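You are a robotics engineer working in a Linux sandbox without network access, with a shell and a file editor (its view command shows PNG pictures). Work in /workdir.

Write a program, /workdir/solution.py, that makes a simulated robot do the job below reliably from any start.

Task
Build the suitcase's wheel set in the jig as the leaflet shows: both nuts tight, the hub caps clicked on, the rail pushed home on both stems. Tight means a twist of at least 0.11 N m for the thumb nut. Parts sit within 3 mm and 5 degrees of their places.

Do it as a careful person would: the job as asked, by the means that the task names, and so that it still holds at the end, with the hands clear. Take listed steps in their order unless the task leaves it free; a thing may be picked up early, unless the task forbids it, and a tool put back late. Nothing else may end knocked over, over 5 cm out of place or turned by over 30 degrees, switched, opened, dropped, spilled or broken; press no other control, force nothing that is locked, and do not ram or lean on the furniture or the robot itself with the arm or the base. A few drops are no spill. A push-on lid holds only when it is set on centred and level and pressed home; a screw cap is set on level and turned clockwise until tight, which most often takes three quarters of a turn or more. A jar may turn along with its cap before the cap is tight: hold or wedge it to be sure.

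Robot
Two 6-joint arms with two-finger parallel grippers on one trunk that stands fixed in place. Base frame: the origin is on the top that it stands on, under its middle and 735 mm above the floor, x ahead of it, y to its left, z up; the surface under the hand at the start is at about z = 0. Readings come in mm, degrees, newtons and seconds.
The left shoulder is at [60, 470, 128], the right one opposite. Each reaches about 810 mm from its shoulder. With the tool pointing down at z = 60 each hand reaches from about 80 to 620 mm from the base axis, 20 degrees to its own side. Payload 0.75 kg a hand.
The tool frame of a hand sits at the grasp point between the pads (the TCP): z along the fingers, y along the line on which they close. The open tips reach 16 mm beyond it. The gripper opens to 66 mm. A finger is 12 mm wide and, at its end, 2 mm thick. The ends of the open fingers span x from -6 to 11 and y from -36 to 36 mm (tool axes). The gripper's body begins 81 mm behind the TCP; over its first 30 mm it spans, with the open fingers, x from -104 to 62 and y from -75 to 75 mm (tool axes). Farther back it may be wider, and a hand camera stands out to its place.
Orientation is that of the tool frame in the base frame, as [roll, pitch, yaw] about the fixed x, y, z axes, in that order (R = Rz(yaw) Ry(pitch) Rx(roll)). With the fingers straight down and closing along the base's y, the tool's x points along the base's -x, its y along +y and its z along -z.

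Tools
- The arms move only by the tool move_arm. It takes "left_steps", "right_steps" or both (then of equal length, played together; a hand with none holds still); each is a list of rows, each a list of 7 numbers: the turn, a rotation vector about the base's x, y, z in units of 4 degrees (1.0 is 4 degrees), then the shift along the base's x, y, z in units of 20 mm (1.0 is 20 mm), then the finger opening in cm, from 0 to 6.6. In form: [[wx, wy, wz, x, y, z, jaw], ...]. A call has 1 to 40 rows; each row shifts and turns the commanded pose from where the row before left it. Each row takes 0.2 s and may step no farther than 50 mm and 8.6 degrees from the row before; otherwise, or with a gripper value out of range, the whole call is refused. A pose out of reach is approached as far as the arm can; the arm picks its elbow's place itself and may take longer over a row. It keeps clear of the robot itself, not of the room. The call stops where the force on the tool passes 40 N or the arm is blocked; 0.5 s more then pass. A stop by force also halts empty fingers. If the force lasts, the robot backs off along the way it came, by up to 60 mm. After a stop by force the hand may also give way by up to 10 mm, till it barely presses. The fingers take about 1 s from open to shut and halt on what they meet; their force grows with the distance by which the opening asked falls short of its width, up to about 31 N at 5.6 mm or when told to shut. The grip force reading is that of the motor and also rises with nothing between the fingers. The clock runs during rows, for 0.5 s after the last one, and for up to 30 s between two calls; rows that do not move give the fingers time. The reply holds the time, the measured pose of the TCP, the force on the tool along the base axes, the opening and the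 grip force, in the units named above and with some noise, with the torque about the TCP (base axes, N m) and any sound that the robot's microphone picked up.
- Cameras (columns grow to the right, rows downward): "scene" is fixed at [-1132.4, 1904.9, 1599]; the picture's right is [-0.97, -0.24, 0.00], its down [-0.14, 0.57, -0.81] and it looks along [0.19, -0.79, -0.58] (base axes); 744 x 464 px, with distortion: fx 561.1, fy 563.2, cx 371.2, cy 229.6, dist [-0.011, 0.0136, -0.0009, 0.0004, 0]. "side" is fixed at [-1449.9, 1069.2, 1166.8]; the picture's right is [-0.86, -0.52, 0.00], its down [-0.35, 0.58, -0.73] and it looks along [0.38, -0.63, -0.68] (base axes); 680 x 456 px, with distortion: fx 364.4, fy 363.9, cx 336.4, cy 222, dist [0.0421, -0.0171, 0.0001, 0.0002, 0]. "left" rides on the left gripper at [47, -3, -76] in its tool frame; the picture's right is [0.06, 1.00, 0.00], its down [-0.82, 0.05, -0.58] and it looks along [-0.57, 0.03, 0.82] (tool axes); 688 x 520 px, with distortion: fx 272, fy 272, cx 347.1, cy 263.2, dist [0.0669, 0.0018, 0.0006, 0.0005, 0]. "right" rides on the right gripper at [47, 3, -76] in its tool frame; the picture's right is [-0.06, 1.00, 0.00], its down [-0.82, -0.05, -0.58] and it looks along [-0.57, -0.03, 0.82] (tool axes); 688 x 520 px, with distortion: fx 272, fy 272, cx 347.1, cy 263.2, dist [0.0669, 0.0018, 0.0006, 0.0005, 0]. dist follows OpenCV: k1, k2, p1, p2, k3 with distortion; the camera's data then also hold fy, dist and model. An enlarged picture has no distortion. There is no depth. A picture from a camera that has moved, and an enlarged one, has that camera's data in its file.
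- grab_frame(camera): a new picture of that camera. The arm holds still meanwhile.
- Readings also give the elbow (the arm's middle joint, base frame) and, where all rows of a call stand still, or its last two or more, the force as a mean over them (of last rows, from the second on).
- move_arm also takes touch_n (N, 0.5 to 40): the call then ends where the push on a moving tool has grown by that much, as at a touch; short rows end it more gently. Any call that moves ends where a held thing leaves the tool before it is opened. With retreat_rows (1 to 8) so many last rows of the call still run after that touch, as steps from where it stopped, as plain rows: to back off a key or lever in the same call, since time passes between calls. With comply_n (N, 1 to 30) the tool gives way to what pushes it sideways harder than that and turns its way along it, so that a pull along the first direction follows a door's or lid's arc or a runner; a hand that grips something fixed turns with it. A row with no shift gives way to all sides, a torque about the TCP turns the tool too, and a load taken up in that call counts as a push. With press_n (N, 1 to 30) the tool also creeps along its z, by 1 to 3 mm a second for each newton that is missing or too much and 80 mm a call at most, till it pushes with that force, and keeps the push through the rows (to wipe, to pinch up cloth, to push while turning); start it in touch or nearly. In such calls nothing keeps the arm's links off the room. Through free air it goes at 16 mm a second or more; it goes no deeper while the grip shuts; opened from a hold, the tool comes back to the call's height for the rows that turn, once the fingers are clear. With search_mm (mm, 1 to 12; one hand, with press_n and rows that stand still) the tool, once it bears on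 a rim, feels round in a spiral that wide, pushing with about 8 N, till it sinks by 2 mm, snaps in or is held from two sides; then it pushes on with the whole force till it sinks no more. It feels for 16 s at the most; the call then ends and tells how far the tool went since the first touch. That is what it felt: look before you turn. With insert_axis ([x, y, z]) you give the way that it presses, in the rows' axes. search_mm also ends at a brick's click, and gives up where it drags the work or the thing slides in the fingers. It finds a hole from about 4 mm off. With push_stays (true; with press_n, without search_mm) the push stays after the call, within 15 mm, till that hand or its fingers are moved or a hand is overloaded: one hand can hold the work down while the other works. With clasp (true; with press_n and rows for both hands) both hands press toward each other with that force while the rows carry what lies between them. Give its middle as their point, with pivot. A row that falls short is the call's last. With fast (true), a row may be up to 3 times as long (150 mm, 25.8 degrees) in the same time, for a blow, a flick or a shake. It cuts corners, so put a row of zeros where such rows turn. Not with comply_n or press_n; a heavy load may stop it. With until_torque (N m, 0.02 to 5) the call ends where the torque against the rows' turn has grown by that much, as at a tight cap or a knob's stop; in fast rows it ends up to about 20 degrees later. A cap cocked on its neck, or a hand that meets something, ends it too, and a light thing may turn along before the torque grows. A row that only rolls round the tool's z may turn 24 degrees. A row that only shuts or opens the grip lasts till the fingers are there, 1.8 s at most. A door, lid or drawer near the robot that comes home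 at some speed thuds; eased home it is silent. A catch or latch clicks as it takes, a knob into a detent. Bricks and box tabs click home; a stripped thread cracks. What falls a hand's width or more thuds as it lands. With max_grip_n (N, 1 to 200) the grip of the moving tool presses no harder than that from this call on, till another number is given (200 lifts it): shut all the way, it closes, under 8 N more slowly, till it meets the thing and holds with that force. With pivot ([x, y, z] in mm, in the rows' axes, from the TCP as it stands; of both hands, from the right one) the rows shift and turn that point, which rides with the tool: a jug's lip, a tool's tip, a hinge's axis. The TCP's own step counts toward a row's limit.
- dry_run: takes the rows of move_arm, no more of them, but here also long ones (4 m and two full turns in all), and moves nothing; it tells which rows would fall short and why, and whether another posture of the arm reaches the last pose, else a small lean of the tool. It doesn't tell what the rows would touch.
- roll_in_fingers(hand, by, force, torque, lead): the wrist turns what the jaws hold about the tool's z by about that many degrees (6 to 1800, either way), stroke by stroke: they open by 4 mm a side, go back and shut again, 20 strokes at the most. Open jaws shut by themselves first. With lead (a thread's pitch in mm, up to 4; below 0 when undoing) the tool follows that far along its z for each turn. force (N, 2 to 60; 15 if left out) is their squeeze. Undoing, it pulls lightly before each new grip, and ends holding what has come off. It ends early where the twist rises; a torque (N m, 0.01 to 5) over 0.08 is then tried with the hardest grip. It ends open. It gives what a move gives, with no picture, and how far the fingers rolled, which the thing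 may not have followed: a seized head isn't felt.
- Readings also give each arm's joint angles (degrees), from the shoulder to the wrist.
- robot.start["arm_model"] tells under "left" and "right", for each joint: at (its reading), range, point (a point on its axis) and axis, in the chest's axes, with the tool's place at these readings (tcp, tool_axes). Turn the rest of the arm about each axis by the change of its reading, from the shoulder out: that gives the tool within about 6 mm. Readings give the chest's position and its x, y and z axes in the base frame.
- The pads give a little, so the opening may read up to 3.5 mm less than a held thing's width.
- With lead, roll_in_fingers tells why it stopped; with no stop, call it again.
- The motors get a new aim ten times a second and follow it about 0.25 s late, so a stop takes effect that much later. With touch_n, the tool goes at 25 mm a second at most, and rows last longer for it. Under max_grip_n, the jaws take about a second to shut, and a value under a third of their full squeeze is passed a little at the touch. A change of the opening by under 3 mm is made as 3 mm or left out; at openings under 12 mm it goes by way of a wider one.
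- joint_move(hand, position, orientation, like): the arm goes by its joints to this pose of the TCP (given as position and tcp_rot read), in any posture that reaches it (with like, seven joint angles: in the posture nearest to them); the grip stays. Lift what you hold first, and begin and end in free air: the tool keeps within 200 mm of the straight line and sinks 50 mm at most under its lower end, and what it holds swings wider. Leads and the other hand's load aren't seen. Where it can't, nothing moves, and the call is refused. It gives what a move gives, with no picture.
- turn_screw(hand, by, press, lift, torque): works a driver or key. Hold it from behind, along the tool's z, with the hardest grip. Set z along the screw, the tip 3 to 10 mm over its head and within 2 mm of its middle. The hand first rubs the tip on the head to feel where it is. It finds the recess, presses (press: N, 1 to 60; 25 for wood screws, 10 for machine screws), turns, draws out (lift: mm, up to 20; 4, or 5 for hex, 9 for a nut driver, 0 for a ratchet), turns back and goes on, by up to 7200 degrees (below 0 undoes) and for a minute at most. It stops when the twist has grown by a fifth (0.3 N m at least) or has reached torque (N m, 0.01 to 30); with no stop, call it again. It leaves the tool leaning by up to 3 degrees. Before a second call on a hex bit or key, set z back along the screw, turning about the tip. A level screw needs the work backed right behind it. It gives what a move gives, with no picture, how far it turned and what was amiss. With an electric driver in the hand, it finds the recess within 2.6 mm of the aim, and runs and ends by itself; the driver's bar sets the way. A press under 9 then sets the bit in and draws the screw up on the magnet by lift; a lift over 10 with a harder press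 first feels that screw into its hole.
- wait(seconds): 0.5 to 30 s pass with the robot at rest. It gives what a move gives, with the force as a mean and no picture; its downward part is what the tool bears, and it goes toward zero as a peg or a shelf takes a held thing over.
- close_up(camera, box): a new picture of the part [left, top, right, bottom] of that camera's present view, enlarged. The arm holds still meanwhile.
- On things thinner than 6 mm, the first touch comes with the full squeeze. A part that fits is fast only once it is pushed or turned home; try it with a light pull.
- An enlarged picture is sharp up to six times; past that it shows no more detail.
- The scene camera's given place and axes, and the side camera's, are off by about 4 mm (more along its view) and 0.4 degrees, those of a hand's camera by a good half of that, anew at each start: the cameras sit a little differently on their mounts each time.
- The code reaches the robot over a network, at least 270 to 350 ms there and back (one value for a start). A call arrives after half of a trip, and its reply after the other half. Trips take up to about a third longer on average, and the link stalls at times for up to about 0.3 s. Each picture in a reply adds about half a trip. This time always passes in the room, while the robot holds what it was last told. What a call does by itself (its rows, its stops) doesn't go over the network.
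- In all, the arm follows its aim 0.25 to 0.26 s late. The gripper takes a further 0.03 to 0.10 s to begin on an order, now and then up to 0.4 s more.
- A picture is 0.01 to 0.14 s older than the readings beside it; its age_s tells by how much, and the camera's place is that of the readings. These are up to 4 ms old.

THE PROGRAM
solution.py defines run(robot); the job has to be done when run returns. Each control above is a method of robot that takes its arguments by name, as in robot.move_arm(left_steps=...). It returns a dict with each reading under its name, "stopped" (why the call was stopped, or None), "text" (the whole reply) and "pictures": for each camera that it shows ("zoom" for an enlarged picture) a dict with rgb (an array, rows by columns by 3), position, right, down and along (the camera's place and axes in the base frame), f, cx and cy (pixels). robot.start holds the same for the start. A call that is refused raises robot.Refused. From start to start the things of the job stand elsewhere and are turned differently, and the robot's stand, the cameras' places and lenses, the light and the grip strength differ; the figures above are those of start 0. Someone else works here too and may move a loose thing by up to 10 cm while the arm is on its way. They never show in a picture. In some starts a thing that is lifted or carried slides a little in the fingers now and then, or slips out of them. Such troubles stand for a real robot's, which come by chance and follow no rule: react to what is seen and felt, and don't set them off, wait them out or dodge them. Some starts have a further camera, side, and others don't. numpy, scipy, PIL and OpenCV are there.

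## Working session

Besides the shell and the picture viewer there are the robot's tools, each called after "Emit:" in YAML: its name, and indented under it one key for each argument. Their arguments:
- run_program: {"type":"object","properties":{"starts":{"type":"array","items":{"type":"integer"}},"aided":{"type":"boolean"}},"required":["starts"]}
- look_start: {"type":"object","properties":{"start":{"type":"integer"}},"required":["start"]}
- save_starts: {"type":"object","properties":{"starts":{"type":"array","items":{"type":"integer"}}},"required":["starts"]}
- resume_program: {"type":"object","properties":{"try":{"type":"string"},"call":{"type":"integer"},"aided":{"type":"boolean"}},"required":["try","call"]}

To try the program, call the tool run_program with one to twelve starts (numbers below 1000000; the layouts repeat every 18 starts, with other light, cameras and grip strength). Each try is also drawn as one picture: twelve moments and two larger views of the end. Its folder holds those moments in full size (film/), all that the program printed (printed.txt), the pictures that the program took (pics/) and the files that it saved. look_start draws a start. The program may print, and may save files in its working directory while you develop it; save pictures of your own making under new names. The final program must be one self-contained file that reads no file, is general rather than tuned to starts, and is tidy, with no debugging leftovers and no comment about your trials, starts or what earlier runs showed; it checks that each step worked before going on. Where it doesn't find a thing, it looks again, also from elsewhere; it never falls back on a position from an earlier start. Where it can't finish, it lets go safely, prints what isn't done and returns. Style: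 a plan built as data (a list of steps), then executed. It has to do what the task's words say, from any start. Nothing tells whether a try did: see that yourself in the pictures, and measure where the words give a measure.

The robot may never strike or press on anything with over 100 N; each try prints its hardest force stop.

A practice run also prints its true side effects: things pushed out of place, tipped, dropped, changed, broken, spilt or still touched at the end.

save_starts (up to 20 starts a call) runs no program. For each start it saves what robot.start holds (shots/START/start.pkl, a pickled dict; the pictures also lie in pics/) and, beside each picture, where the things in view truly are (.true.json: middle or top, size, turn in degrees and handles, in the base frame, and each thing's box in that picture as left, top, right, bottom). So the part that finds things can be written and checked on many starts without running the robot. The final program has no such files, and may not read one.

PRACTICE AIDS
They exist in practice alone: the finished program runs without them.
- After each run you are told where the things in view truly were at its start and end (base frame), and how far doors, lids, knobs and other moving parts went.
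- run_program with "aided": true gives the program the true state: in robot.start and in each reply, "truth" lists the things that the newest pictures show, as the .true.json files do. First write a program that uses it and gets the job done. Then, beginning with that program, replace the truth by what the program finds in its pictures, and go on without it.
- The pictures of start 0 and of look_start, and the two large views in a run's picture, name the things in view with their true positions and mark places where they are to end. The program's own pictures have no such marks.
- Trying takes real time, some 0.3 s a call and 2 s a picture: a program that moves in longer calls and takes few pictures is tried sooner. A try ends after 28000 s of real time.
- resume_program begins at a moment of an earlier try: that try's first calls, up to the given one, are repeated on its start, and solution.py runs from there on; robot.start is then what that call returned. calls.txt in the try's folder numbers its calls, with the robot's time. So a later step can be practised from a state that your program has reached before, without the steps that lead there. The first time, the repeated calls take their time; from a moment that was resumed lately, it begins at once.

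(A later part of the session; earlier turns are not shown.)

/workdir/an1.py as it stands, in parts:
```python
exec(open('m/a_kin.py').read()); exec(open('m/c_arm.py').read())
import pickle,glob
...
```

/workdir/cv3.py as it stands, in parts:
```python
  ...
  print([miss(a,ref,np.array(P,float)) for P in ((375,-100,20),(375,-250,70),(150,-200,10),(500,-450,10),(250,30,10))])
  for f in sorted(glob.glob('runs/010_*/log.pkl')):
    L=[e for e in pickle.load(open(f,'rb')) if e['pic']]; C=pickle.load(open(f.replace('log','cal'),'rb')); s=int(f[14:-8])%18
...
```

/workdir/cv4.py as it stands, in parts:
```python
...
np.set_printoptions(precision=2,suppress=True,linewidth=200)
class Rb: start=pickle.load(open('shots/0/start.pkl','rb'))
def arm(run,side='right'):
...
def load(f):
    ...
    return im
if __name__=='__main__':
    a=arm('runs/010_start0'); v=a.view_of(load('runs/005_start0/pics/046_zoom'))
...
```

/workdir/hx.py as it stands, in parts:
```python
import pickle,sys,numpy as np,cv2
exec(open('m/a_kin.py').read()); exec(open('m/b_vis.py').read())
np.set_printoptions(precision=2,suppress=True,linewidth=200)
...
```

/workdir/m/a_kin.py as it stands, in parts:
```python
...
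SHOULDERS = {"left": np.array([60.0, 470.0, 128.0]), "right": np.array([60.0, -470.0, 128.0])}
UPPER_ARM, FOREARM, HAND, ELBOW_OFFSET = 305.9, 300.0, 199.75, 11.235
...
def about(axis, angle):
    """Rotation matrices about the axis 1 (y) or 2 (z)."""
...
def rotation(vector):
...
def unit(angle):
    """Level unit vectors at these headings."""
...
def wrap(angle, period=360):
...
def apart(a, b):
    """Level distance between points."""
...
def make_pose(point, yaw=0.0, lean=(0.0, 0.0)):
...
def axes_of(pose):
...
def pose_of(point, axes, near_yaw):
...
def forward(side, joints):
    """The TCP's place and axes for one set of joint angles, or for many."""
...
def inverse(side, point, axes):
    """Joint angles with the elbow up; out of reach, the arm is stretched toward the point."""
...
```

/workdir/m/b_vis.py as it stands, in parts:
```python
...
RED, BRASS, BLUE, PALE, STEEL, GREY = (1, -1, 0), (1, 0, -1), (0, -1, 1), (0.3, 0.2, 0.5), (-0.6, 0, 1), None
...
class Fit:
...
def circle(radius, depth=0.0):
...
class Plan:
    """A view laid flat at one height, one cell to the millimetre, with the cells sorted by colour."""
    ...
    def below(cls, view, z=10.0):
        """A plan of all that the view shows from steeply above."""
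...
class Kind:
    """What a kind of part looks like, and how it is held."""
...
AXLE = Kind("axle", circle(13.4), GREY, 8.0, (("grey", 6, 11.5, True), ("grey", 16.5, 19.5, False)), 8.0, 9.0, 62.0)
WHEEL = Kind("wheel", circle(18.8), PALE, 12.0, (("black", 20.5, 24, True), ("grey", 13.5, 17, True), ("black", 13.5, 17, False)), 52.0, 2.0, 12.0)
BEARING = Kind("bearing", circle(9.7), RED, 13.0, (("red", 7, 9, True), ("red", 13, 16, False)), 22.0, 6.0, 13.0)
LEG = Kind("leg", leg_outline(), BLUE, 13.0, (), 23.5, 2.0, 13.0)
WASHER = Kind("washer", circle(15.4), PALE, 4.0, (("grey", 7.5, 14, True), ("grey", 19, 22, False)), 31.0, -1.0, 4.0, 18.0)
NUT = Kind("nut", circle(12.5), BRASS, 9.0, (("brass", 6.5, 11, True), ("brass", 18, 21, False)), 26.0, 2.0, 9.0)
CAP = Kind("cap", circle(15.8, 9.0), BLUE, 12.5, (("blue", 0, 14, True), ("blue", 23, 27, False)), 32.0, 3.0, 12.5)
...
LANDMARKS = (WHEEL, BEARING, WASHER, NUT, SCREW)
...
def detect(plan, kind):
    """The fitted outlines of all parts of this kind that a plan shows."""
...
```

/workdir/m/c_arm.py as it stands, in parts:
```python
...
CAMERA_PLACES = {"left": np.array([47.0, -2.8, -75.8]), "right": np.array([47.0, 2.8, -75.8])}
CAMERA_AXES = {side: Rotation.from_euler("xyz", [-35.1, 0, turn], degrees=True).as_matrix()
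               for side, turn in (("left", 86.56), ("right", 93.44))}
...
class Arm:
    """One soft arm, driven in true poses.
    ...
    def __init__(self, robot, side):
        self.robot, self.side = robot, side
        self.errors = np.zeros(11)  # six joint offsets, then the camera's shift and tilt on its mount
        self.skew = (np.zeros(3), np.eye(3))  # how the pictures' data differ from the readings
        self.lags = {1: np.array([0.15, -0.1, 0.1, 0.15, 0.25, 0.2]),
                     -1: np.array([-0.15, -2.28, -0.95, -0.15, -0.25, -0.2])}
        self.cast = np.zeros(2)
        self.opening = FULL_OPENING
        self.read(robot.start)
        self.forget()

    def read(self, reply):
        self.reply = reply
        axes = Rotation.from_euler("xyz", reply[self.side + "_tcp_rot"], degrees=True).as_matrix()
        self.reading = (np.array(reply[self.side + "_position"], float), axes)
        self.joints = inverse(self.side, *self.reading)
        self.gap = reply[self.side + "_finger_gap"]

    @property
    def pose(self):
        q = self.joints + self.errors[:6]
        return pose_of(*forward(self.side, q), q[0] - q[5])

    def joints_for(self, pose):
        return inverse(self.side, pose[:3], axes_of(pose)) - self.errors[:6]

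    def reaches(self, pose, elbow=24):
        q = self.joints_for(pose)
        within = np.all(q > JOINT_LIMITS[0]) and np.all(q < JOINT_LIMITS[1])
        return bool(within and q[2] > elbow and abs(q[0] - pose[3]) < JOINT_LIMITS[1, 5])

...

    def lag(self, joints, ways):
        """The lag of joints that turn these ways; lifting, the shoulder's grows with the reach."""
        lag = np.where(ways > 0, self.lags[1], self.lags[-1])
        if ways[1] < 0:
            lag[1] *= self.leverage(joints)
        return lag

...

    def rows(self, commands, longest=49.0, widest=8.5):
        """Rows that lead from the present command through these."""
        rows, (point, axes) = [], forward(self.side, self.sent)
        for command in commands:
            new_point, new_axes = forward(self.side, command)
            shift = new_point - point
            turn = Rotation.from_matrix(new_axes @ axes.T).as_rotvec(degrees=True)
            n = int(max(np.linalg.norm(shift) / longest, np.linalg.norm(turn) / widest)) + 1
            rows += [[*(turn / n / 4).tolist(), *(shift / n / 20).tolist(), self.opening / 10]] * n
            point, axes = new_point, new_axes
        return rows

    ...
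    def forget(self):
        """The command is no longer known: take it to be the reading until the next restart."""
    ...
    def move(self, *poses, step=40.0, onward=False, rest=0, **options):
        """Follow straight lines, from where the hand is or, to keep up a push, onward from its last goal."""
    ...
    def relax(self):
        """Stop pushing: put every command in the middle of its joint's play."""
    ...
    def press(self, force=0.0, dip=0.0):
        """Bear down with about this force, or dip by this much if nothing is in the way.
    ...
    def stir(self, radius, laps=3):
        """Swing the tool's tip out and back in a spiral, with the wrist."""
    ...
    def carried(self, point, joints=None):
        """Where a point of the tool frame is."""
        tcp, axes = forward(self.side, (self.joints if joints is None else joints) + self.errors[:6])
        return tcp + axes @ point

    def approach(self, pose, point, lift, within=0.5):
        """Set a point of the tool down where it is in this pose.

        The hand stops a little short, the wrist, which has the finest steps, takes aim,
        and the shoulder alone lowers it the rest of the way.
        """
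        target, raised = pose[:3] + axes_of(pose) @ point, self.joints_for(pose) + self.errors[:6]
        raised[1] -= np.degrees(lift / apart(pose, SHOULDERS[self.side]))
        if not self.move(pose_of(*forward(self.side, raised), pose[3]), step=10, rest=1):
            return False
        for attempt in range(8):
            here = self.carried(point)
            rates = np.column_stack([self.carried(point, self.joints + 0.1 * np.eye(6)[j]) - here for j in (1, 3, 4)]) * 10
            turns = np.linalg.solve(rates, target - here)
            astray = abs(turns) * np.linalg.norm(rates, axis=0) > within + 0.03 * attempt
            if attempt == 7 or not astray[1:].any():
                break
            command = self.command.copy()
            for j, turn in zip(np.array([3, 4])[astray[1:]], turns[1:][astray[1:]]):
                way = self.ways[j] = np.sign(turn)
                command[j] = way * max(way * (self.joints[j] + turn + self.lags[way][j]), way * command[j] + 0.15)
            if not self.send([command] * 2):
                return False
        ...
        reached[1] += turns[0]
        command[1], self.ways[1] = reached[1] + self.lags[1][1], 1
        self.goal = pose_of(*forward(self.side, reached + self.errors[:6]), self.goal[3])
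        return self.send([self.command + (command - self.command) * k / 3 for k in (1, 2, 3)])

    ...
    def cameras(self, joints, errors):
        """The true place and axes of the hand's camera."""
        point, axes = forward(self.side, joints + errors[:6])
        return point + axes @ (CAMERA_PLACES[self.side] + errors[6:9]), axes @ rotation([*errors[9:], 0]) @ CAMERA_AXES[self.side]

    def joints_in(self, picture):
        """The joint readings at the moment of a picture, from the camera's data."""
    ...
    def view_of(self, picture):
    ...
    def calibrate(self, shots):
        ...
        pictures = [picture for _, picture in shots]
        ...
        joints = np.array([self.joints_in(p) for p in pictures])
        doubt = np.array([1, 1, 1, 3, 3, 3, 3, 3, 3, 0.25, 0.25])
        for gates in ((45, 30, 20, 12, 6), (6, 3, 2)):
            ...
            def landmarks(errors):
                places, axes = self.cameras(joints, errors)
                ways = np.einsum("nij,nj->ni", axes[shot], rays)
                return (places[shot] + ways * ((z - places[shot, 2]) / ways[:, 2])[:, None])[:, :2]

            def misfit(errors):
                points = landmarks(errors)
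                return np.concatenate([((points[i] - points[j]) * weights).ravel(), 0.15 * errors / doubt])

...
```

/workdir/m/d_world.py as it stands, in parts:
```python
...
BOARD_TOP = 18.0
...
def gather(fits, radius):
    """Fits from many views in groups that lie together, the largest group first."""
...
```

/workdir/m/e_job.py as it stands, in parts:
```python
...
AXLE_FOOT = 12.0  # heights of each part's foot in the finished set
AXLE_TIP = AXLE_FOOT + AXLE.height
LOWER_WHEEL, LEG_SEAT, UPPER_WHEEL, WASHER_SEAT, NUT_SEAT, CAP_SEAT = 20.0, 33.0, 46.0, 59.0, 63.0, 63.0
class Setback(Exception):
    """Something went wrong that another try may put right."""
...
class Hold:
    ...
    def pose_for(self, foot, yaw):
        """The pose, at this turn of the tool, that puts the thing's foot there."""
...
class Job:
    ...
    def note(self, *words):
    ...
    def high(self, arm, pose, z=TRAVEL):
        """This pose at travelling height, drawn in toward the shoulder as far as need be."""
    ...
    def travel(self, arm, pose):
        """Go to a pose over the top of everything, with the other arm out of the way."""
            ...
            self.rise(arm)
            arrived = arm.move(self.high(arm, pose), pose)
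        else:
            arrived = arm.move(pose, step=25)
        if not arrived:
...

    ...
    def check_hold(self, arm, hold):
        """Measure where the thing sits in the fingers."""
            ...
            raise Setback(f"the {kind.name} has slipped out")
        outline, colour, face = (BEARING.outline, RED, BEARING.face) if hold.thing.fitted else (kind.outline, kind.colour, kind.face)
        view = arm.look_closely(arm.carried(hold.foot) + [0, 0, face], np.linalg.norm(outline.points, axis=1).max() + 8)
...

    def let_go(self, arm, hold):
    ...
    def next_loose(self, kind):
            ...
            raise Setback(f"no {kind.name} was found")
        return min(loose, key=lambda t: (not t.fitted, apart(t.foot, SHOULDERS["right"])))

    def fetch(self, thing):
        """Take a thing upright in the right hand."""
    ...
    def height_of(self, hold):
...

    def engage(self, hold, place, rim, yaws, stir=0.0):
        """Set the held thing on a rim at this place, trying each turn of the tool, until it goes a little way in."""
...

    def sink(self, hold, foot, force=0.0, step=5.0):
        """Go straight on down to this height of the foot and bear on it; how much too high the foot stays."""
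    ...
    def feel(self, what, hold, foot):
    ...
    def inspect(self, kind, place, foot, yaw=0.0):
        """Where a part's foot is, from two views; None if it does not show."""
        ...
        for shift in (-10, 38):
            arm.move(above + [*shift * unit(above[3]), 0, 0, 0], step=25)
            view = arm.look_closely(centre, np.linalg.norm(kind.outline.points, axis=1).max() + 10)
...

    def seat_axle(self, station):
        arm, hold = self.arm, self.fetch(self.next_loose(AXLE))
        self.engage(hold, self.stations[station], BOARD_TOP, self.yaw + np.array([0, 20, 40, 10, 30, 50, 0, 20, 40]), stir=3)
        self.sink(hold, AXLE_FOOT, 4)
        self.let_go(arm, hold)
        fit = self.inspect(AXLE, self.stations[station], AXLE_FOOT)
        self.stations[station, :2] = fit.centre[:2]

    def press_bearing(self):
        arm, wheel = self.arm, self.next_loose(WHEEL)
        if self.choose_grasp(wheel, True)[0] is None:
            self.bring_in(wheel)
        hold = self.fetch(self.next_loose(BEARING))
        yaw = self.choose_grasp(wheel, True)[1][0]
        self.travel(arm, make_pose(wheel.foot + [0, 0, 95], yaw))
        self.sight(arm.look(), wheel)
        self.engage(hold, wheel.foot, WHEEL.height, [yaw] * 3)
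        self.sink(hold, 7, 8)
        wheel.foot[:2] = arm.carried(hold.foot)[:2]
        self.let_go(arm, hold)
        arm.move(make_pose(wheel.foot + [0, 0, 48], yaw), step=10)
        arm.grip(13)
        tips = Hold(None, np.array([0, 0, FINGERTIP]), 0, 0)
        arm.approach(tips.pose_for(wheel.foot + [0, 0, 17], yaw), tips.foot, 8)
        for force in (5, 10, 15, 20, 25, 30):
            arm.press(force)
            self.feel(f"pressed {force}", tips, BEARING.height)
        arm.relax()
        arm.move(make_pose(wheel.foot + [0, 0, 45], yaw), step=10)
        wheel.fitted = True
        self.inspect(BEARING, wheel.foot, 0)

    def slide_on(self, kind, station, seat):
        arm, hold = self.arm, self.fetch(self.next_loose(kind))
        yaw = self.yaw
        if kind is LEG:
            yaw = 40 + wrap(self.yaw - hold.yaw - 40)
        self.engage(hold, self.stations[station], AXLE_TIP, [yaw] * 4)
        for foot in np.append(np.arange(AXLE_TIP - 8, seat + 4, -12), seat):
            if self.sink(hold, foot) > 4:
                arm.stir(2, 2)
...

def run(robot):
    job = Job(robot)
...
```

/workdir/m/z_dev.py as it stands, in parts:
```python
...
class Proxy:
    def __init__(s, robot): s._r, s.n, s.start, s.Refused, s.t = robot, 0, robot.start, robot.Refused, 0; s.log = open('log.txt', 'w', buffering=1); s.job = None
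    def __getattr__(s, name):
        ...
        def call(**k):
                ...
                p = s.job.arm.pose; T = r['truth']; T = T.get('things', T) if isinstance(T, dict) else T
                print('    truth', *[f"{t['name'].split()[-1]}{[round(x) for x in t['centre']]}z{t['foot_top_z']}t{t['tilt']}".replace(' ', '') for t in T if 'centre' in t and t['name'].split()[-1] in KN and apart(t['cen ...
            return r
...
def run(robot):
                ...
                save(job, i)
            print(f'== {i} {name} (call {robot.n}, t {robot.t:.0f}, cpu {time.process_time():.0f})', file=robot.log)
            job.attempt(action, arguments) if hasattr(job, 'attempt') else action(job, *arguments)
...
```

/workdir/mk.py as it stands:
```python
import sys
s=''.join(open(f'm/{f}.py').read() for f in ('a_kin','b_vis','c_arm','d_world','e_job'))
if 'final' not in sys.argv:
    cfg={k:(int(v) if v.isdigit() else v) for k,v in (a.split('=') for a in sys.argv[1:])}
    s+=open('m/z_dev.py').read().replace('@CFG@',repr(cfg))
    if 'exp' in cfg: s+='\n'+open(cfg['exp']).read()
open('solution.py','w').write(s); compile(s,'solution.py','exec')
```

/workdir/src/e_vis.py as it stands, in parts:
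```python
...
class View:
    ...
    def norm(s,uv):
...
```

```bash
cd /workdir; cat > cal7.py <<'E'
import sys,pickle,glob,time,os
for f in ('a_kin','b_vis','c_arm'): exec(open(f'm/{f}.py').read())
cv2.setNumThreads(1)
class Rb: start=pickle.load(open('shots/0/start.pkl','rb'))
for f in sorted(glob.glob('runs/010_*/log.pkl'))[int(sys.argv[1])::2]:
  L=[e for e in pickle.load(open(f,'rb')) if e['pic']]; cal=pickle.load(open(f.replace('log','cal'),'rb')); out={}
  for side in ('right','left'):
    a=Arm(Rb,side); a.errors,a.skew,a.cast=cal[side]; P=[e['pic'] for e in L if e['side']==side]; marks=[]
    for shot,p in enumerate(P):
        plan=Plan.below(a.view_of(p))
        marks+=[(shot,k,fit.centre[2],*(fit.centre-plan.view.place)@plan.view.axes) for k,kind in enumerate(LANDMARKS) for fit in detect(plan,kind)]
    out[side]=(np.array([a.joints_in(p) for p in P]),np.array(marks),a.errors)
  pickle.dump(out,open(f.replace('log','marks'),'wb'))
E
python cal7.py 0 & python cal7.py 1; wait
cat > cal8.py <<'E'
import sys,pickle,glob,time,os
for f in ('a_kin','b_vis','c_arm'): exec(open(f'm/{f}.py').read())
np.set_printoptions(precision=2,suppress=True,linewidth=200)
NAMES='tx ty f2 f3 f5 L1 L2 foc tw2 tw3 f4 s2'.split(); DOUBT=np.array([1,1,1,3,3,3,3,3,3,.25,.25]+[1,1,1,1,1,3,3,1,.5,.5,1,1])
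def cams(side,Q,e):
    x=dict(zip(NAMES,e[11:])); q=(Q+e[:6]).T.copy(); r=np.radians
    s1=np.sin(r(q[1]+ELBOW_OFFSET)); s2=np.sin(r(q[1]+q[2])); _,ax=forward(side,q.T); rad=unit(q[0]); s3=np.sum(ax[:,:,2]*rad,1); lat=np.sum(ax[:,:,2]*unit(q[0]+90),1)
    q[1]+=x['f2']*(0.6*s1+0.4*s2+0.1*s3-0.7); q[2]+=x['f3']*(s2+0.3*s3-0.8); q[4]+=x['f5']*s3; q[3]+=x['f4']*lat
    q[0]*=1+x['s2']/100
    W=rotation([x['tx'],x['ty'],0])@about(2,q[0])@rotation([x['tw2'],0,0]); F=W@about(1,q[1]+q[2])@rotation([x['tw3'],0,0]); A=F@about(2,q[3])@about(1,q[4])@about(2,q[5])
    p=SHOULDERS[side]+(UPPER_ARM+x['L1'])*(W@about(1,q[1]+ELBOW_OFFSET))[...,2]+(FOREARM+x['L2'])*F[...,2]+HAND*A[...,2]
    return p+A@(CAMERA_PLACES[side]+e[6:9]),A@rotation([*e[9:11],0])@CAMERA_AXES[side]
def fit(side,Q,M,e0,use):
    shot,kind,z,*rays=M.T; shot=shot.astype(int); rays=np.transpose(rays); rg=np.linalg.norm(rays,axis=1)
    idx=list(range(11))+[11+NAMES.index(u) for u in use]
    def full(v): e=np.zeros(len(DOUBT)); e[idx]=v; return e
    def lm(e):
        P,A=cams(side,Q,e); k=1+e[11+7]/100; w=np.einsum('nij,nj->ni',A[shot],rays*[1,1,k]); return (P[shot]+w*((z-P[shot,2])/w[:,2])[:,None])[:,:2]
    v=np.append(e0,np.zeros(len(use))); pts=lm(full(v)); close=(apart(pts[:,None],pts[None])<2.5)&(kind[:,None]==kind); i,j=np.nonzero(np.triu(close,1))
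    wt=(300/np.hypot(rg[i],rg[j])/np.sqrt(close.sum(1)[i]))[:,None]
    def mis(v): p=lm(full(v)); return np.concatenate([((p[i]-p[j])*wt).ravel(),0.1*v/DOUBT[idx]])
    s=least_squares(mis,v,loss='soft_l1',f_scale=0.1); return s.x,s.cost,np.median(abs(s.fun))
if __name__=='__main__':
  D={f[14:-10]:pickle.load(open(f,'rb')) for f in sorted(glob.glob('runs/010_*/marks.pkl'))}
  for use in [u.split(',') if u!='-' else [] for u in sys.argv[2:]]:
    R=[fit(sys.argv[1],*d[sys.argv[1]],use) for d in D.values()]
    print(use,'cost',np.array([r[1] for r in R]),'med',np.array([r[2] for r in R]).round(3))
    for k,u in enumerate(use): print('     ',u,np.array([r[0][11+k] for r in R]))
E
python cal8.py right - tx,ty f2,f3 f5,f4 L1,L2 foc tw2,tw3 s2
```

```text
[] cost [1.5  1.   1.36 1.34 1.14 3.42] med [0.06 0.06 0.06 0.07 0.06 0.11]
['tx', 'ty'] cost [0.89 0.71 1.19 0.9  0.6  1.61] med [0.05 0.04 0.06 0.06 0.05 0.08]
      tx [ 0.06 -0.08 -0.15 -0.36 -0.18  0.32]
      ty [ 0.38 -0.17  0.3   0.41  0.5   0.58]
['f2', 'f3'] cost [1.44 0.92 1.36 1.19 1.03 3.4 ] med [0.06 0.05 0.06 0.07 0.06 0.11]
      f2 [-0.22  0.11 -0.01 -0.29 -0.36 -0.15]
      f3 [ 0.02 -0.25  0.07 -0.05 -0.2  -0.09]
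['f5', 'f4'] cost [1.39 0.9  1.33 1.24 1.05 3.3 ] med [0.05 0.06 0.06 0.07 0.07 0.1 ]
      f5 [ 0.23 -0.18  0.09  0.13  0.19  0.28]
      f4 [-0.11  0.09  0.03 -0.12 -0.14 -0.14]
['L1', 'L2'] cost [1.42 0.81 1.34 1.05 1.   3.26] med [0.06 0.05 0.06 0.06 0.06 0.1 ]
      L1 [ 2.02 -3.83  0.2   2.23  3.04 -0.1 ]
      L2 [ 2.65 -2.73  0.62  3.32  3.82  1.69]
['foc'] cost [1.5  0.99 1.36 1.28 1.14 3.4 ] med [0.06 0.06 0.06 0.07 0.07 0.1 ]
      foc [-0.02  0.1  -0.03 -0.37 -0.1  -0.21]
['tw2', 'tw3'] cost [1.38 0.92 1.32 1.31 1.02 3.12] med [0.06 0.06 0.06 0.07 0.06 0.1 ]
      tw2 [ 0.15 -0.12 -0.01  0.01  0.24  0.36]
      tw3 [-0.02 -0.02 -0.05  0.04  0.03  0.1 ]
['s2'] cost [1.5  0.99 1.36 1.34 1.13 3.36] med [0.06 0.06 0.06 0.07 0.07 0.1 ]
      s2 [-0.01 -0.07 -0.04  0.05  0.1  -0.3 ]
```

```bash
cd /workdir; sed -i "s/f4 s2'.split()/f4 s2 dz t5'.split()/; s/\.5,\.5,1,1\])/.5,.5,1,1,3,.5])/; s/p=SHOULDERS\[side\]+(UPPER/p=SHOULDERS[side]+[0,0,x['dz']]+(UPPER/; s/A=F@about(2,q\[3\])@about(1,q\[4\])/A=F@about(2,q[3])@about(1,q[4])@rotation([x['t5'],0,0])/" cal8.py; python cal8.py right tx,ty,dz tx,ty,f2,f3 tx,ty,f5,f4 tx,ty,L1,L2 tx,ty,foc tx,ty,tw2,tw3,t5 tx,ty,s2;  python cal8.py left - tx,ty tx,ty,dz
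```

```text
['tx', 'ty', 'dz'] cost [0.89 0.7  1.18 0.89 0.6  1.55] med [0.05 0.04 0.06 0.06 0.05 0.07]
      tx [ 0.07 -0.11 -0.17 -0.33 -0.19  0.24]
      ty [ 0.37 -0.11  0.32  0.35  0.52  0.68]
      dz [-0.07  0.52  0.37 -0.49  0.13  1.12]
['tx', 'ty', 'f2', 'f3'] cost [0.88 0.68 1.17 0.9  0.58 1.51] med [0.04 0.04 0.05 0.06 0.04 0.07]
      tx [ 0.04 -0.09 -0.18 -0.36 -0.2   0.32]
      ty [ 0.43 -0.13  0.34  0.4   0.55  0.59]
      f2 [ 0.08  0.05  0.1  -0.01  0.06  0.08]
      f3 [-0.06 -0.18 -0.02  0.07 -0.17 -0.37]
['tx', 'ty', 'f5', 'f4'] cost [0.88 0.67 1.09 0.85 0.59 1.59] med [0.04 0.04 0.05 0.05 0.05 0.07]
      tx [ 0.08 -0.16 -0.22 -0.45 -0.21  0.25]
      ty [ 0.35 -0.04  0.39  0.55  0.55  0.66]
      f5 [ 0.06 -0.12 -0.09 -0.04 -0.08 -0.09]
      f4 [-0.02  0.1   0.15  0.11  0.05  0.07]
['tx', 'ty', 'L1', 'L2'] cost [0.88 0.59 1.13 0.84 0.54 1.2 ] med [0.04 0.04 0.06 0.06 0.05 0.06]
      tx [ 0.06 -0.09 -0.16 -0.3  -0.18  0.41]
      ty [ 0.38 -0.13  0.34  0.35  0.53  0.56]
      L1 [-0.71 -2.29 -2.   -0.25 -2.11 -4.65]
      L2 [-0.39 -1.33 -1.38  0.52 -1.22 -2.28]
['tx', 'ty', 'foc'] cost [0.88 0.71 1.18 0.89 0.59 1.6 ] med [0.04 0.04 0.05 0.06 0.05 0.07]
      tx [ 0.06 -0.08 -0.16 -0.35 -0.19  0.31]
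      ty [ 0.39 -0.17  0.31  0.4   0.51  0.58]
      foc [-0.11  0.03 -0.08 -0.14 -0.15 -0.06]
['tx', 'ty', 'tw2', 'tw3', 't5'] cost [0.84 0.71 1.07 0.86 0.59 1.56] med [0.04 0.04 0.05 0.06 0.05 0.07]
      tx [ 0.04 -0.09 -0.16 -0.35 -0.18  0.37]
      ty [ 0.4  -0.15  0.37  0.43  0.54  0.56]
      tw2 [-0.04 -0.04 -0.15 -0.07 -0.08 -0.05]
      tw3 [-0.05 -0.01 -0.07  0.01 -0.01  0.04]
      t5 [-0.08 -0.01 -0.04 -0.1   0.   -0.08]
['tx', 'ty', 's2'] cost [0.87 0.71 1.18 0.9  0.6  1.56] med [0.04 0.04 0.05 0.06 0.05 0.07]
      tx [ 0.05 -0.08 -0.16 -0.37 -0.19  0.3 ]
      ty [ 0.41 -0.17  0.3   0.42  0.51  0.58]
      s2 [-0.13 -0.07 -0.05 -0.06 -0.06 -0.21]
[] cost [0.22 0.14 0.27 0.28 0.12 0.18] med [0.03 0.03 0.07 0.05 0.04 0.05]
['tx', 'ty'] cost [0.2  0.11 0.23 0.21 0.1  0.17] med [0.03 0.03 0.06 0.04 0.04 0.04]
      tx [-0.25  0.04 -0.48 -0.28  0.31  0.37]
      ty [-0.18  0.23 -0.02  0.07  0.04  0.18]
['tx', 'ty', 'dz'] cost [0.19 0.11 0.19 0.2  0.1  0.17] med [0.03 0.03 0.05 0.04 0.03 0.04]
      tx [-0.34  0.06 -0.17 -0.19  0.24  0.31]
      ty [-0.21  0.25  0.17  0.09 -0.01  0.16]
      dz [-0.72  0.17  2.61  0.55 -0.34 -0.67]
```

```bash
cd /workdir; cat > cal9.py <<'E'
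exec(open('cal8.py').read().split("if __name__")[0]); exec(open('m/d_world.py').read()); from lay import things
D={int(f[14:-10]):pickle.load(open(f,'rb')) for f in sorted(glob.glob('runs/010_*/marks.pkl'))}
for use in ([],['tx','ty'],['tx','ty','L1','L2'],['tx','ty','L1','L2','dz','f3']):
  out=[]
  for s,d in D.items():
    Q,M,e0=d['right']; v=fit('right',Q,M,e0,use)[0]; e=np.zeros(len(DOUBT)); e[list(range(11))+[11+NAMES.index(u) for u in use]]=v
    shot,kind,z,*rays=M.T; shot=shot.astype(int); P,A=cams('right',Q,e); w=np.einsum('nij,nj->ni',A[shot],np.transpose(rays)); pts=P[shot]+w*((z-P[shot,2])/w[:,2])[:,None]
    G=[g for g in gather([Fit(p,0,0,1,0) for p in pts[kind==4]],3) if len(g)>1][:4]; S=np.array([np.median([f.centre for f in g],0) for g in G])
    dd=np.sort(apart(S[:,None],S[None])[np.triu_indices(len(S),1)])
    q=np.array([inverse('right',np.array(p,float),axes_of(make_pose(p,y)))-e0[:6] for p,y in (((370,-244,40),0),((370,-94,40),0),((220,40,20),70),((530,-480,20),0),((150,-200,20),70))])
    out.append((s,dd.reshape(-1,2).mean(1) if len(dd)==6 else dd,cams('right',q,e)[0][:,2]-cams('right',q,np.append(e0,np.zeros(len(NAMES))))[0][:,2],e[8]))
  print(use); [print('  ',*o) for o in out]
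E
python cal9.py
```

```text
[]
   0 [141.97 231.67 271.71] [-0.02 -0.02 -0.03 -0.02 -0.02] -4.449772627191297
   105 [141.92 232.16 272.1 ] [-0. -0. -0. -0.  0.] 2.5816994522607315
   21 [142.29 231.99 272.15] [-0.    0.    0.01  0.   -0.01] 2.479033303529085
   42 [142.03 232.01 272.03] [0.   0.01 0.01 0.01 0.  ] -2.2248668023316287
   64 [142.07 232.1  272.13] [-0. -0. -0. -0.  0.] 2.1179936625971716
   85 [142.66 231.91 272.28] [-0.09 -0.12 -0.13 -0.11 -0.06] 0.7750040687239292
['tx', 'ty']
   0 [142.2  232.01 272.12] [ 0.17  0.84  1.91 -0.76  0.93] -4.496078447106366
   105 [142.08 232.06 272.1 ] [-0.01 -0.27 -0.78  0.76 -0.53] 2.813803306632251
   21 [142.26 232.06 272.2 ] [-0.01  0.24  0.85  0.28  0.37] 2.4831435394536423
   42 [142.13 232.04 272.11] [0.11 0.34 1.02 1.26 0.39] -2.078661353825759
   64 [142.05 232.15 272.16] [-0.03  0.45  1.56  0.04  0.75] 2.0032762054746907
   85 [142.36 232.26 272.42] [-0.63  0.28  2.05 -3.45  1.21] 0.42865581125541263
['tx', 'ty', 'L1', 'L2']
   0 [141.92 231.58 271.61] [-0.08  0.65  1.8  -0.91  0.68] -4.7099995543050674
   105 [141.16 230.54 270.32] [-0.75 -0.84 -1.04  0.19 -1.15] 2.049862172603838
   21 [141.4  230.67 270.56] [-0.69 -0.37  0.5  -0.27 -0.13] 1.829572674879919
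   42 [142.09 232.   272.06] [-0.11  0.34  1.05  1.01 -0.04] -2.078899096044445
   64 [141.14 230.74 270.48] [-0.74 -0.1   1.3  -0.54  0.15] 1.3294942738842395
   85 [140.57 229.38 269.03] [-2.2  -0.78  1.57 -4.86 -0.34] -0.9615486599778376
['tx', 'ty', 'L1', 'L2', 'dz', 'f3']
   0 [139.71 227.97 267.37] [-1.75 -1.01  0.41 -2.19 -0.76] -6.595164090220114
   105 [141.53 231.1  271.  ] [-0.54 -0.61 -0.86  0.34 -1.  ] 2.3450346611967645
   21 [139.97 228.33 267.82] [-1.66 -1.35 -0.31 -1.04 -0.92] 0.5419377646261321
   42 [140.9  230.05 269.77] [-0.95 -0.52  0.31  0.38 -0.78] -3.084808842895058
   64 [138.13 225.85 264.74] [-2.9  -2.21 -0.45 -2.26 -1.72] -1.4024966276257258
   85 [140.58 229.48 269.11] [-2.35 -0.89  1.39 -5.12 -0.57] -1.0954204675900354
```

```bash
cd /workdir; cat > lg.py <<'E'
import sys,numpy as np
np.set_printoptions(precision=2,suppress=True,linewidth=200)
M=np.array([l.split()[2:] for r in sys.argv[1:] for l in open(r+'/moves.txt') if l.startswith('right')],float)
q0,q,c,ways,push=M[:,:6],M[:,6:12],M[:,12:18],M[:,18:24],M[:,24]; e=c-q; dq=q-q0
reach=305.9*np.sin(np.radians(q[:,1]+11.235))+300*np.sin(np.radians(q[:,1]+q[:,2])); z=128+305.9*np.cos(np.radians(q[:,1]+11.235))+300*np.cos(np.radians(q[:,1]+q[:,2]))-200
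fore=np.sin(np.radians(q[:,1]+q[:,2]))
for j in range(6):
  for w in (1,-1):
    for name,sel in (('big',abs(dq[:,j])>3),('small',(abs(dq[:,j])>0.6)&(abs(dq[:,j])<=3))):
      m=(ways[:,j]==w)&(dq[:,j]*w>0)&(push==0)&(abs(e[:,j])<3.2)&sel&(z>18)
      if m.sum()<6: continue
      A=np.column_stack([np.ones(m.sum()),(reach[m]-400)/100]); x=np.linalg.lstsq(A,e[m,j],rcond=None)[0]
      print(j+1,w,name,m.sum(),x,'sd',(A@x-e[m,j]).std().round(2),'med',np.median(e[m,j]).round(2))
E
python lg.py runs/018_start0 runs/014_start0 runs/015_start0
```

```text
1 1 big 21 [ 0.16 -0.08] sd 0.12 med 0.16
1 1 small 7 [ 0.11 -0.  ] sd 0.11 med 0.16
1 -1 big 25 [-0.13 -0.02] sd 0.13 med -0.14
2 1 big 49 [-0.14 -0.11] sd 0.3 med -0.14
2 1 small 43 [-0.25 -0.23] sd 0.11 med -0.31
2 -1 big 36 [-2.09 -0.5 ] sd 0.21 med -2.15
2 -1 small 34 [-2.19 -0.12] sd 0.27 med -2.22
3 1 big 50 [0.04 0.04] sd 0.28 med 0.02
3 1 small 51 [0.1  0.03] sd 0.27 med 0.13
3 -1 big 57 [-1.09 -0.05] sd 0.48 med -1.15
3 -1 small 21 [-0.9  -0.04] sd 0.35 med -0.94
4 1 big 9 [ 0.19 -0.1 ] sd 0.14 med 0.22
4 -1 big 9 [-0.25  0.05] sd 0.13 med -0.26
4 -1 small 16 [ 0.17 -0.1 ] sd 0.18 med 0.18
5 1 big 71 [0.35 0.04] sd 0.34 med 0.4
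5 1 small 10 [0.43 0.05] sd 0.24 med 0.45
5 -1 big 74 [-0.22  0.04] sd 0.26 med -0.18
5 -1 small 38 [-0.2  -0.01] sd 0.3 med -0.24
6 1 big 23 [-0.   -0.11] sd 0.19 med 0.01
6 1 small 12 [-0.12  0.07] sd 0.24 med -0.02
6 -1 big 29 [-0.29 -0.05] sd 0.33 med -0.25
6 -1 small 12 [-0.2   0.14] sd 0.14 med -0.07
```

```bash
cd /workdir; python - <<'E'
s=open('m/c_arm.py').read()
s=s.replace("self.errors = np.zeros(11)  # six joint offsets, then the camera's shift and tilt on its mount","self.errors = np.zeros(13)  # six joint offsets, the camera's shift and tilt on its mount, the arm's tilt")
s=s.replace('''        self.lags = {1: np.array([0.15, -0.1, 0.1, 0.15, 0.25, 0.2]),
                     -1: np.array([-0.15, -2.28, -0.95, -0.15, -0.25, -0.2])}''','''        self.lags = {1: np.array([0.15, -0.25, 0.1, 0.2, 0.3, 0.1]),
                     -1: np.array([-0.15, -2.15, -1.0, -0.2, -0.25, -0.2])}''')
a=s.index('    @property\n    def pose'); b=s.index('    def reaches(')
s=s[:a]+'''    def tool_at(self, joints, errors=None):
        """The true place and axes of the tool at these readings."""
        errors = self.errors if errors is None else errors
        point, axes = forward(self.side, joints + errors[:6])
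        tilt, shoulder = rotation([*errors[11:], 0]), SHOULDERS[self.side]
        return shoulder + (point - shoulder) @ tilt.T, tilt @ axes

    def pose_at(self, joints):
        return pose_of(*self.tool_at(joints), joints[0] - joints[5])

    @property
    def pose(self):
        return self.pose_at(self.joints)

    def joints_for(self, pose):
        tilt, shoulder = rotation([*self.errors[11:], 0]), SHOULDERS[self.side]
        return inverse(self.side, shoulder + (pose[:3] - shoulder) @ tilt, tilt.T @ axes_of(pose)) - self.errors[:6]

'''+s[b:]
a=s.index('    def lag(self'); b=s.index('    def rows(')
s=s[:a]+'''    def lag(self, joints, ways):
        """The lag of joints that turn these ways; the shoulder sags the more the farther it reaches."""
        reach = apart(forward(self.side, joints)[0], SHOULDERS[self.side])
        return np.where(ways > 0, self.lags[1], self.lags[-1]) - [0, 0.0025 * (reach - 400), 0, 0, 0, 0]

'''+s[b:]
s=s.replace("tcp, axes = forward(self.side, (self.joints if joints is None else joints) + self.errors[:6])","tcp, axes = self.tool_at(self.joints if joints is None else joints)")
s=s.replace("target, raised = pose[:3] + axes_of(pose) @ point, self.joints_for(pose) + self.errors[:6]","target, raised = pose[:3] + axes_of(pose) @ point, self.joints_for(pose)")
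s=s.replace("if not self.move(pose_of(*forward(self.side, raised), pose[3]), step=10, rest=1):\n            return False\n","""if not self.move(self.pose_at(raised), step=10, rest=1):
            return False
        self.lags[1][1] += 0.4 * np.clip((self.command - self.joints - self.lag(self.joints, np.ones(6)))[1], -0.3, 0.3)
""")
s=s.replace("command[1], self.ways[1] = reached[1] + self.lags[1][1], 1","command[1], self.ways[1] = (reached + self.lag(reached, np.ones(6)))[1], 1")
s=s.replace("self.goal = pose_of(*forward(self.side, reached + self.errors[:6]), self.goal[3])","self.goal = self.pose_at(reached)")
s=s.replace('''        point, axes = forward(self.side, joints + errors[:6])
        return point + axes @ (CAMERA_PLACES[self.side] + errors[6:9]), axes @ rotation([*errors[9:], 0]) @ CAMERA_AXES[self.side]''','''        point, axes = self.tool_at(joints, errors)
        return point + axes @ (CAMERA_PLACES[self.side] + errors[6:9]), axes @ rotation([*errors[9:11], 0]) @ CAMERA_AXES[self.side]''')
s=s.replace("doubt = np.array([1, 1, 1, 3, 3, 3, 3, 3, 3, 0.25, 0.25])","doubt = np.array([1, 1, 1, 3, 3, 3, 3, 3, 3, 0.25, 0.25, 0.6, 0.6])")
s=s.replace("0.15 * errors / doubt","0.1 * errors / doubt")
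open('m/c_arm.py','w').write(s)

s=open('m/e_job.py').read()
a=s.index('    def engage(self'); b=s.index('    def sink(self')
s=s[:a]+'''    def engage(self, hold, station, rim, yaws, stir=0.0):
        """Set the held thing on a rim at a station, trying each turn of the tool, until it goes a little way in."""
        arm, kind = self.arm, hold.thing.kind
        clear = (BOARD_TOP if kind is AXLE else AXLE_TIP) + 20
        for attempt, yaw in enumerate(yaws):
            target = self.stations[station] + [0, 0, rim - 0.5] + (attempt > 1 and not stir) * unit(180 + 100 * (attempt - 2))
            self.travel(arm, hold.pose_for([*target[:2], clear], yaw))
            self.check_hold(arm, hold)
            if kind is LEG:
                yaw += wrap(self.yaw - hold.yaw - yaw)
            arm.approach(hold.pose_for(target, yaw), hold.foot, 5)
            self.note("engaged", arm.carried(hold.foot) - target)
            arm.press(dip=5)
            self.note("dipped", arm.carried(hold.foot) - target)
            if stir and self.height_of(hold) > rim - 2.5:
                arm.stir(stir)
                self.note("stirred", arm.carried(hold.foot) - target)
            if self.height_of(hold) < rim - 2.5:
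                return
            arm.relax()
            arm.move(hold.pose_for([*target[:2], clear], yaw), step=8)
        raise Setback(f"the {kind.name} does not go in")

'''+s[b:]
a=s.index('    def seat_axle(self'); b=s.index('def run(robot)')
s=s[:a]+'''    def seat_axle(self, station):
        arm, hold = self.arm, self.fetch(self.next_loose(AXLE))
        self.engage(hold, station, BOARD_TOP, self.yaw + np.array([0, 20, 40, 10, 30, 50, 0, 20, 40]), stir=3)
        self.sink(hold, AXLE_FOOT, 4)
        self.let_go(arm, hold)
        fit = self.inspect(AXLE, self.stations[station], AXLE_FOOT)
        self.stations[station, :2] = fit.centre[:2]

    def slide_on(self, kind, station, seat):
        arm, hold = self.arm, self.fetch(self.next_loose(kind))
        yaw = self.yaw
        if kind is LEG:
            yaw = 40 + wrap(self.yaw - hold.yaw - 40)
        self.engage(hold, station, AXLE_TIP, [yaw] * 6)
        for foot in np.append(np.arange(AXLE_TIP - 12, seat + 6, -14), seat + 1):
            if self.sink(hold, foot) > 4:
                arm.stir(2, 2)
                self.feel("stirred", hold, foot)
        self.let_go(arm, hold)
        fit = self.inspect(kind, self.stations[station], seat, self.yaw)
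        self.stations[station, :2] = fit.centre[:2]

    def press_wheel(self, station, seat):
        arm, hold = self.arm, self.fetch(self.next_loose(WHEEL))
        self.engage(hold, station, seat + BEARING.height, [self.yaw] * 6)
        self.sink(hold, seat + 3)
        for force in (6, 12, 18, 24):
            arm.press(force)
            self.feel(f"pressed {force}", hold, seat)
        self.let_go(arm, hold)
        self.inspect(WHEEL, self.stations[station], seat)
        fit = self.inspect(BEARING, self.stations[station], seat)
        self.stations[station, :2] = fit.centre[:2]

    def screw_nut(self, station):
        arm, hold = self.arm, self.fetch(self.next_loose(NUT))
        self.engage(hold, station, AXLE_TIP + 3, [self.yaw + 40] * 3)
        self.sink(hold, AXLE_TIP - 2, 4)
        for _ in range(4):
            arm.read(self.robot.roll_in_fingers(hand="right", by=1800, force=15, torque=0.2, lead=1.25))
            self.note("rolled", arm.pose, arm.gap)
            if "twist" in arm.reply["text"]:
                break
        arm.forget()
        arm.opening = arm.gap
        self.inspect(NUT, self.stations[station], NUT_SEAT)

    def click_cap(self, station):
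        arm, hold = self.arm, self.fetch(self.next_loose(CAP))
        self.engage(hold, station, NUT_SEAT + NUT.height, [self.yaw] * 3)
        self.sink(hold, CAP_SEAT + 2)
        for force in (6, 12, 18, 24):
            arm.press(force)
            self.feel(f"pressed {force}", hold, CAP_SEAT)
        self.let_go(arm, hold)
        self.inspect(CAP, self.stations[station], CAP_SEAT)


BOTH = (0, 1)
PLAN = [("survey the bench", Job.survey, ())]
PLAN += [(f"axle {n + 1} in its pocket", Job.seat_axle, (n,)) for n in BOTH]
for n in BOTH:
    PLAN += [(f"lower bearing {n + 1}", Job.slide_on, (BEARING, n, LOWER_WHEEL)), (f"lower wheel {n + 1}", Job.press_wheel, (n, LOWER_WHEEL))]
PLAN += [(f"leg {n + 1}", Job.slide_on, (LEG, n, LEG_SEAT)) for n in BOTH]
for n in BOTH:
    PLAN += [(f"upper bearing {n + 1}", Job.slide_on, (BEARING, n, UPPER_WHEEL)), (f"upper wheel {n + 1}", Job.press_wheel, (n, UPPER_WHEEL))]
PLAN += [(f"washer {n + 1}", Job.slide_on, (WASHER, n, WASHER_SEAT)) for n in BOTH]
PLAN += [(f"thumb nut {n + 1}", Job.screw_nut, (n,)) for n in BOTH]
PLAN += [(f"hub cap {n + 1}", Job.click_cap, (n,)) for n in BOTH]


'''+s[b:]
s=s.replace("outline, colour, face = (BEARING.outline, RED, BEARING.face) if hold.thing.fitted else (kind.outline, kind.colour, kind.face)","outline, colour, face = kind.outline, kind.colour, kind.face")
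s=s.replace("key=lambda t: (not t.fitted, apart(t.foot, SHOULDERS[\"right\"]))","key=lambda t: apart(t.foot, SHOULDERS[\"right\"])")
s=s.replace("arrived = arm.move(self.high(arm, pose), pose)","arrived = arm.move(self.high(arm, pose), pose, rest=1)").replace("arrived = arm.move(pose, step=25)","arrived = arm.move(pose, step=25, rest=1)")
s=s.replace("arm.move(above + [*shift * unit(above[3]), 0, 0, 0], step=25)","arm.move(above + [*shift * unit(above[3]), 0, 0, 0], step=25, rest=2)")
open('m/e_job.py','w').write(s)
s=open('m/b_vis.py').read()
s=s.replace('Kind("bearing", circle(9.7)','Kind("bearing", circle(9.35)').replace("22.0, 6.0, 13.0)","22.0, 3.0, 13.0)").replace('Kind("wheel", circle(18.8)','Kind("wheel", circle(18.5)')
open('m/b_vis.py','w').write(s)
s=open('m/z_dev.py').read()
s=s.replace("apart(t['centre'], p) < 70]","apart(t['centre'], p) < 60 and t['name'].split()[-1] not in s.quiet]").replace("s.job = None","s.job = None; s.quiet = ()")
s=s.replace("            print(f'== {i}","            robot.quiet = ('axle',) * (i > 2)\n            print(f'== {i}")
open('m/z_dev.py','w').write(s)
E
cat > lo.sh <<'E'
#!/bin/bash
# lo.sh run from to : compact log
sed -n "/^== $2 /,/^== $3 /p" runs/$1*/log.txt | grep -v -E "dry_run|grasp [a-z]+ right 0.0|gap |^[0-9]+ view" | awk '{ if ($1=="truth") {t=$0} else { if (t!="" && ($2=="inspect"||$2=="hold"&&$0!~/ z -?[01]\./)) print t; t=""; print } }' | sed 's/-0\.00 //; s/ 0\. \]/]/g' | cut -c1-${4:-150}
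E
chmod +x lo.sh; python mk.py last=16
```

```text
(no output)
```

Emit:
run_program:
  starts: [0]
  aided: true

```text
start 0: the program ran to its end; ended at 304 s after 152 calls; force stops 0; side effects: none; picture: runs/019_start0/film.png
truly, at the start (base frame, mm): wheel axle middle [218.0, -242.0, 31.0], turned -92.0 degrees; wheel bearing middle [515.0, 189.0, 7.0], turned -99.0 degrees; suitcase wheel middle [609.0, 58.0, 6.0], turned 13.0 degrees; wheel bearing middle [273.0, 148.0, 7.0], turned -6.0 degrees; suitcase wheel middle [147.0, -38.0, 6.0], turned -86.0 degrees; castor leg middle [363.0, 32.0, 7.0], turned -95.0 degrees; wheel washer middle [428.0, -366.0, 20.0], turned -103.0 degrees; wheel axle middle [541.0, -476.0, 31.0], turned 143.0 degrees; wheel bearing middle [455.0, -194.0, 7.0], turned 115.0 degrees; suitcase wheel middle [227.0, 38.0, 6.0], turned 140.0 degrees; suitcase wheel middle [467.0, -89.0, 6.0], turned -60.0 degrees; castor leg middle [127.0, 65.0, 7.0], turned 6.0 degrees; wheel washer middle [414.0, -426.0, 20.0], turned -103.0 degrees; castor rail middle [110.0, -256.0, 22.0], turned 77.0 degrees; thumb nut middle [302.0, -342.0, 5.0], turned 116.0 degrees; hub cap middle [467.0, -493.0, 6.0], turned 48.0 degrees
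truly, at the end (base frame, mm): wheel axle middle [375.0, -244.0, 43.0], turned -149.0 degrees; wheel bearing middle [515.0, 189.0, 7.0], turned -99.0 degrees; suitcase wheel middle [609.0, 58.0, 6.0], turned 13.0 degrees; wheel bearing middle [273.0, 148.0, 7.0], turned -6.0 degrees; suitcase wheel middle [147.0, -38.0, 6.0], turned -86.0 degrees; castor leg middle [363.0, 32.0, 7.0], turned -95.0 degrees; wheel axle middle [375.0, -94.0, 47.0], turned 144.0 degrees; wheel bearing middle [491.0, -155.0, 7.0], turned 123.0 degrees; suitcase wheel middle [227.0, 38.0, 6.0], turned 140.0 degrees; wheel bearing middle [459.0, 11.0, 7.0], turned -26.0 degrees; suitcase wheel middle [467.0, -89.0, 6.0], turned -60.0 degrees; castor leg middle [127.0, 65.0, 7.0], turned 6.0 degrees; castor rail middle [110.0, -256.0, 22.0], turned 77.0 degrees; thumb nut middle [302.0, -342.0, 5.0], turned 116.0 degrees; hub cap middle [467.0, -493.0, 6.0], turned 48.0 degrees; thumb nut middle [464.0, -250.0, 5.0], turned 112.0 degrees
FAILED 3 lower bearing 1 Setback('the bearing is not in the fingers')
```

```bash
cd /workdir; ./lo.sh 019 0 9
```

```text
== 0 survey the bench (call 0, t 0, cpu 0)
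31 calibrated left 41 0.03 [ 0. -0.14 0.11 1.91 0.55 -0.11 1.01 0.92 -2.31 -0.08 0.12 0.09 0.23]
80 calibrated right 90 0.05 [-0.23 -0.38 -0.52 1.98 3.52 -2.28 2.85 1.47 -4.22 -0.1 -0.07 -0.08 0.57]
80 aligned [-1.05 -0.76] 154
80 jig [ 327.52 -175.12 18. ] -0.40 ((axle 211.00 -242.00) (axle 532.00 -478.00) (wheel 221.00 39.00) (wheel 141.00 -36.00) (wheel 460.00 -90.00) (whe
== 1 axle 1 in its pocket (call 81, t 179, cpu 43)
84 sight axle [ 210.46 -241.09] 0.54 0.37 0.90
92 at grasp [ 0.62 1.38 -0.24 -0.48 0.77 -0.17]
94 hold axle [ 1.67 -0. 24.38] z 0.05 ([-0.08 0.04] 0.02 0.50)
    truth axle[377,-244,67]z[36.0,99.0]t1
97 hold axle [ 1.68 0.09 24.38] z 36.49 ([-0.07 0.09] -0.04 0.50)
100 engaged [-0.93 0.09 0.83]
101 dipped [-1.13 -0.61 -0.73]
102 stirred [-0.89 0.22 -4.99]
104 sunk 12.00 excess 0.29 off [-0.04 0.26 0.26 0.13 -0.02] e [ 0.25 0.18 0.03 0.02 -0.2 0.44] [ 2. -1. 15.] 6.80
    truth axle[375,-244,43]z[12.0,74.0]t0 nut[464,-250,5]z[0.0,9.0]t0
111 inspect axle [-0.12 -0.37 0.91]
== 2 axle 2 in its pocket (call 112, t 234, cpu 43)
115 sight axle [ 532.58 -477.96] 0.66 0.46 0.88
120 at grasp [ 0.3 -0.19 0.36 0.12 -0.06 -0.36]
122 hold axle [-0.14 -0. 25.2 ] z 0.14 ([-0.22 0.2] 0.00 0.17 0.56)
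    truth axle[374,-93,71]z[40.0,102.0]t0
125 hold axle [ 0.09 0.2 25.2 ] z 39.19 ([-0.13 -0.05] 0.00 0.05 0.46)
130 engaged [ 0.38 -0.54 0.46]
131 dipped [-0.03 -0.9 -1.79]
132 stirred [ 0.08 -0.17 -2.38]
134 sunk 12.00 excess 2.95 off [ 0.15 0.55 0.16 0.15 -0.15] e [-0.14 0.5 0.19 -0.05 -0.45 0.23] [-0. 1. 18.] 6.50
    truth axle[375,-94,47]z[16.0,78.0]t1
141 inspect axle [-0.19 0.13 4.21]
== 3 lower bearing 1 (call 142, t 288, cpu 43)
145 sight bearing [ 447.22 -194.3] 0.25 0.00 1.00
151 at grasp [ 0.19 -0.22 -0.84 -0.24 0.21 0.03]
FAILED tempt') else action(job, *arguments)
                                                                   ~~~~~~^^^^^^^^^^^^^^^^^
  File "solution.py", line 1141, in slide_on
    arm, hold = self.arm, self.fetch(self.next_loose(kind))
                          ~~~~~~~~~~^^^^^^^^^^^^^^^^^^^^^^^
  File "solution.py", line 1061, in fetch
    taken = self.pick(thing)
  File "solution.py", line 971, in pick
    return arm, self.close_on(arm, thing, grasp_pose(thing, *grasp))
                ~~~~~~~~~~~~~^^^^^^^^^^^^^^^^^^^^^^^^^^^^^^^^^^^^^^^
  File "solution.py", line 986, in close_on
    raise Setback(f"the {kind.name} is not in the fingers")
<run_path>.Setback: the bearing is not in the fingers
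```

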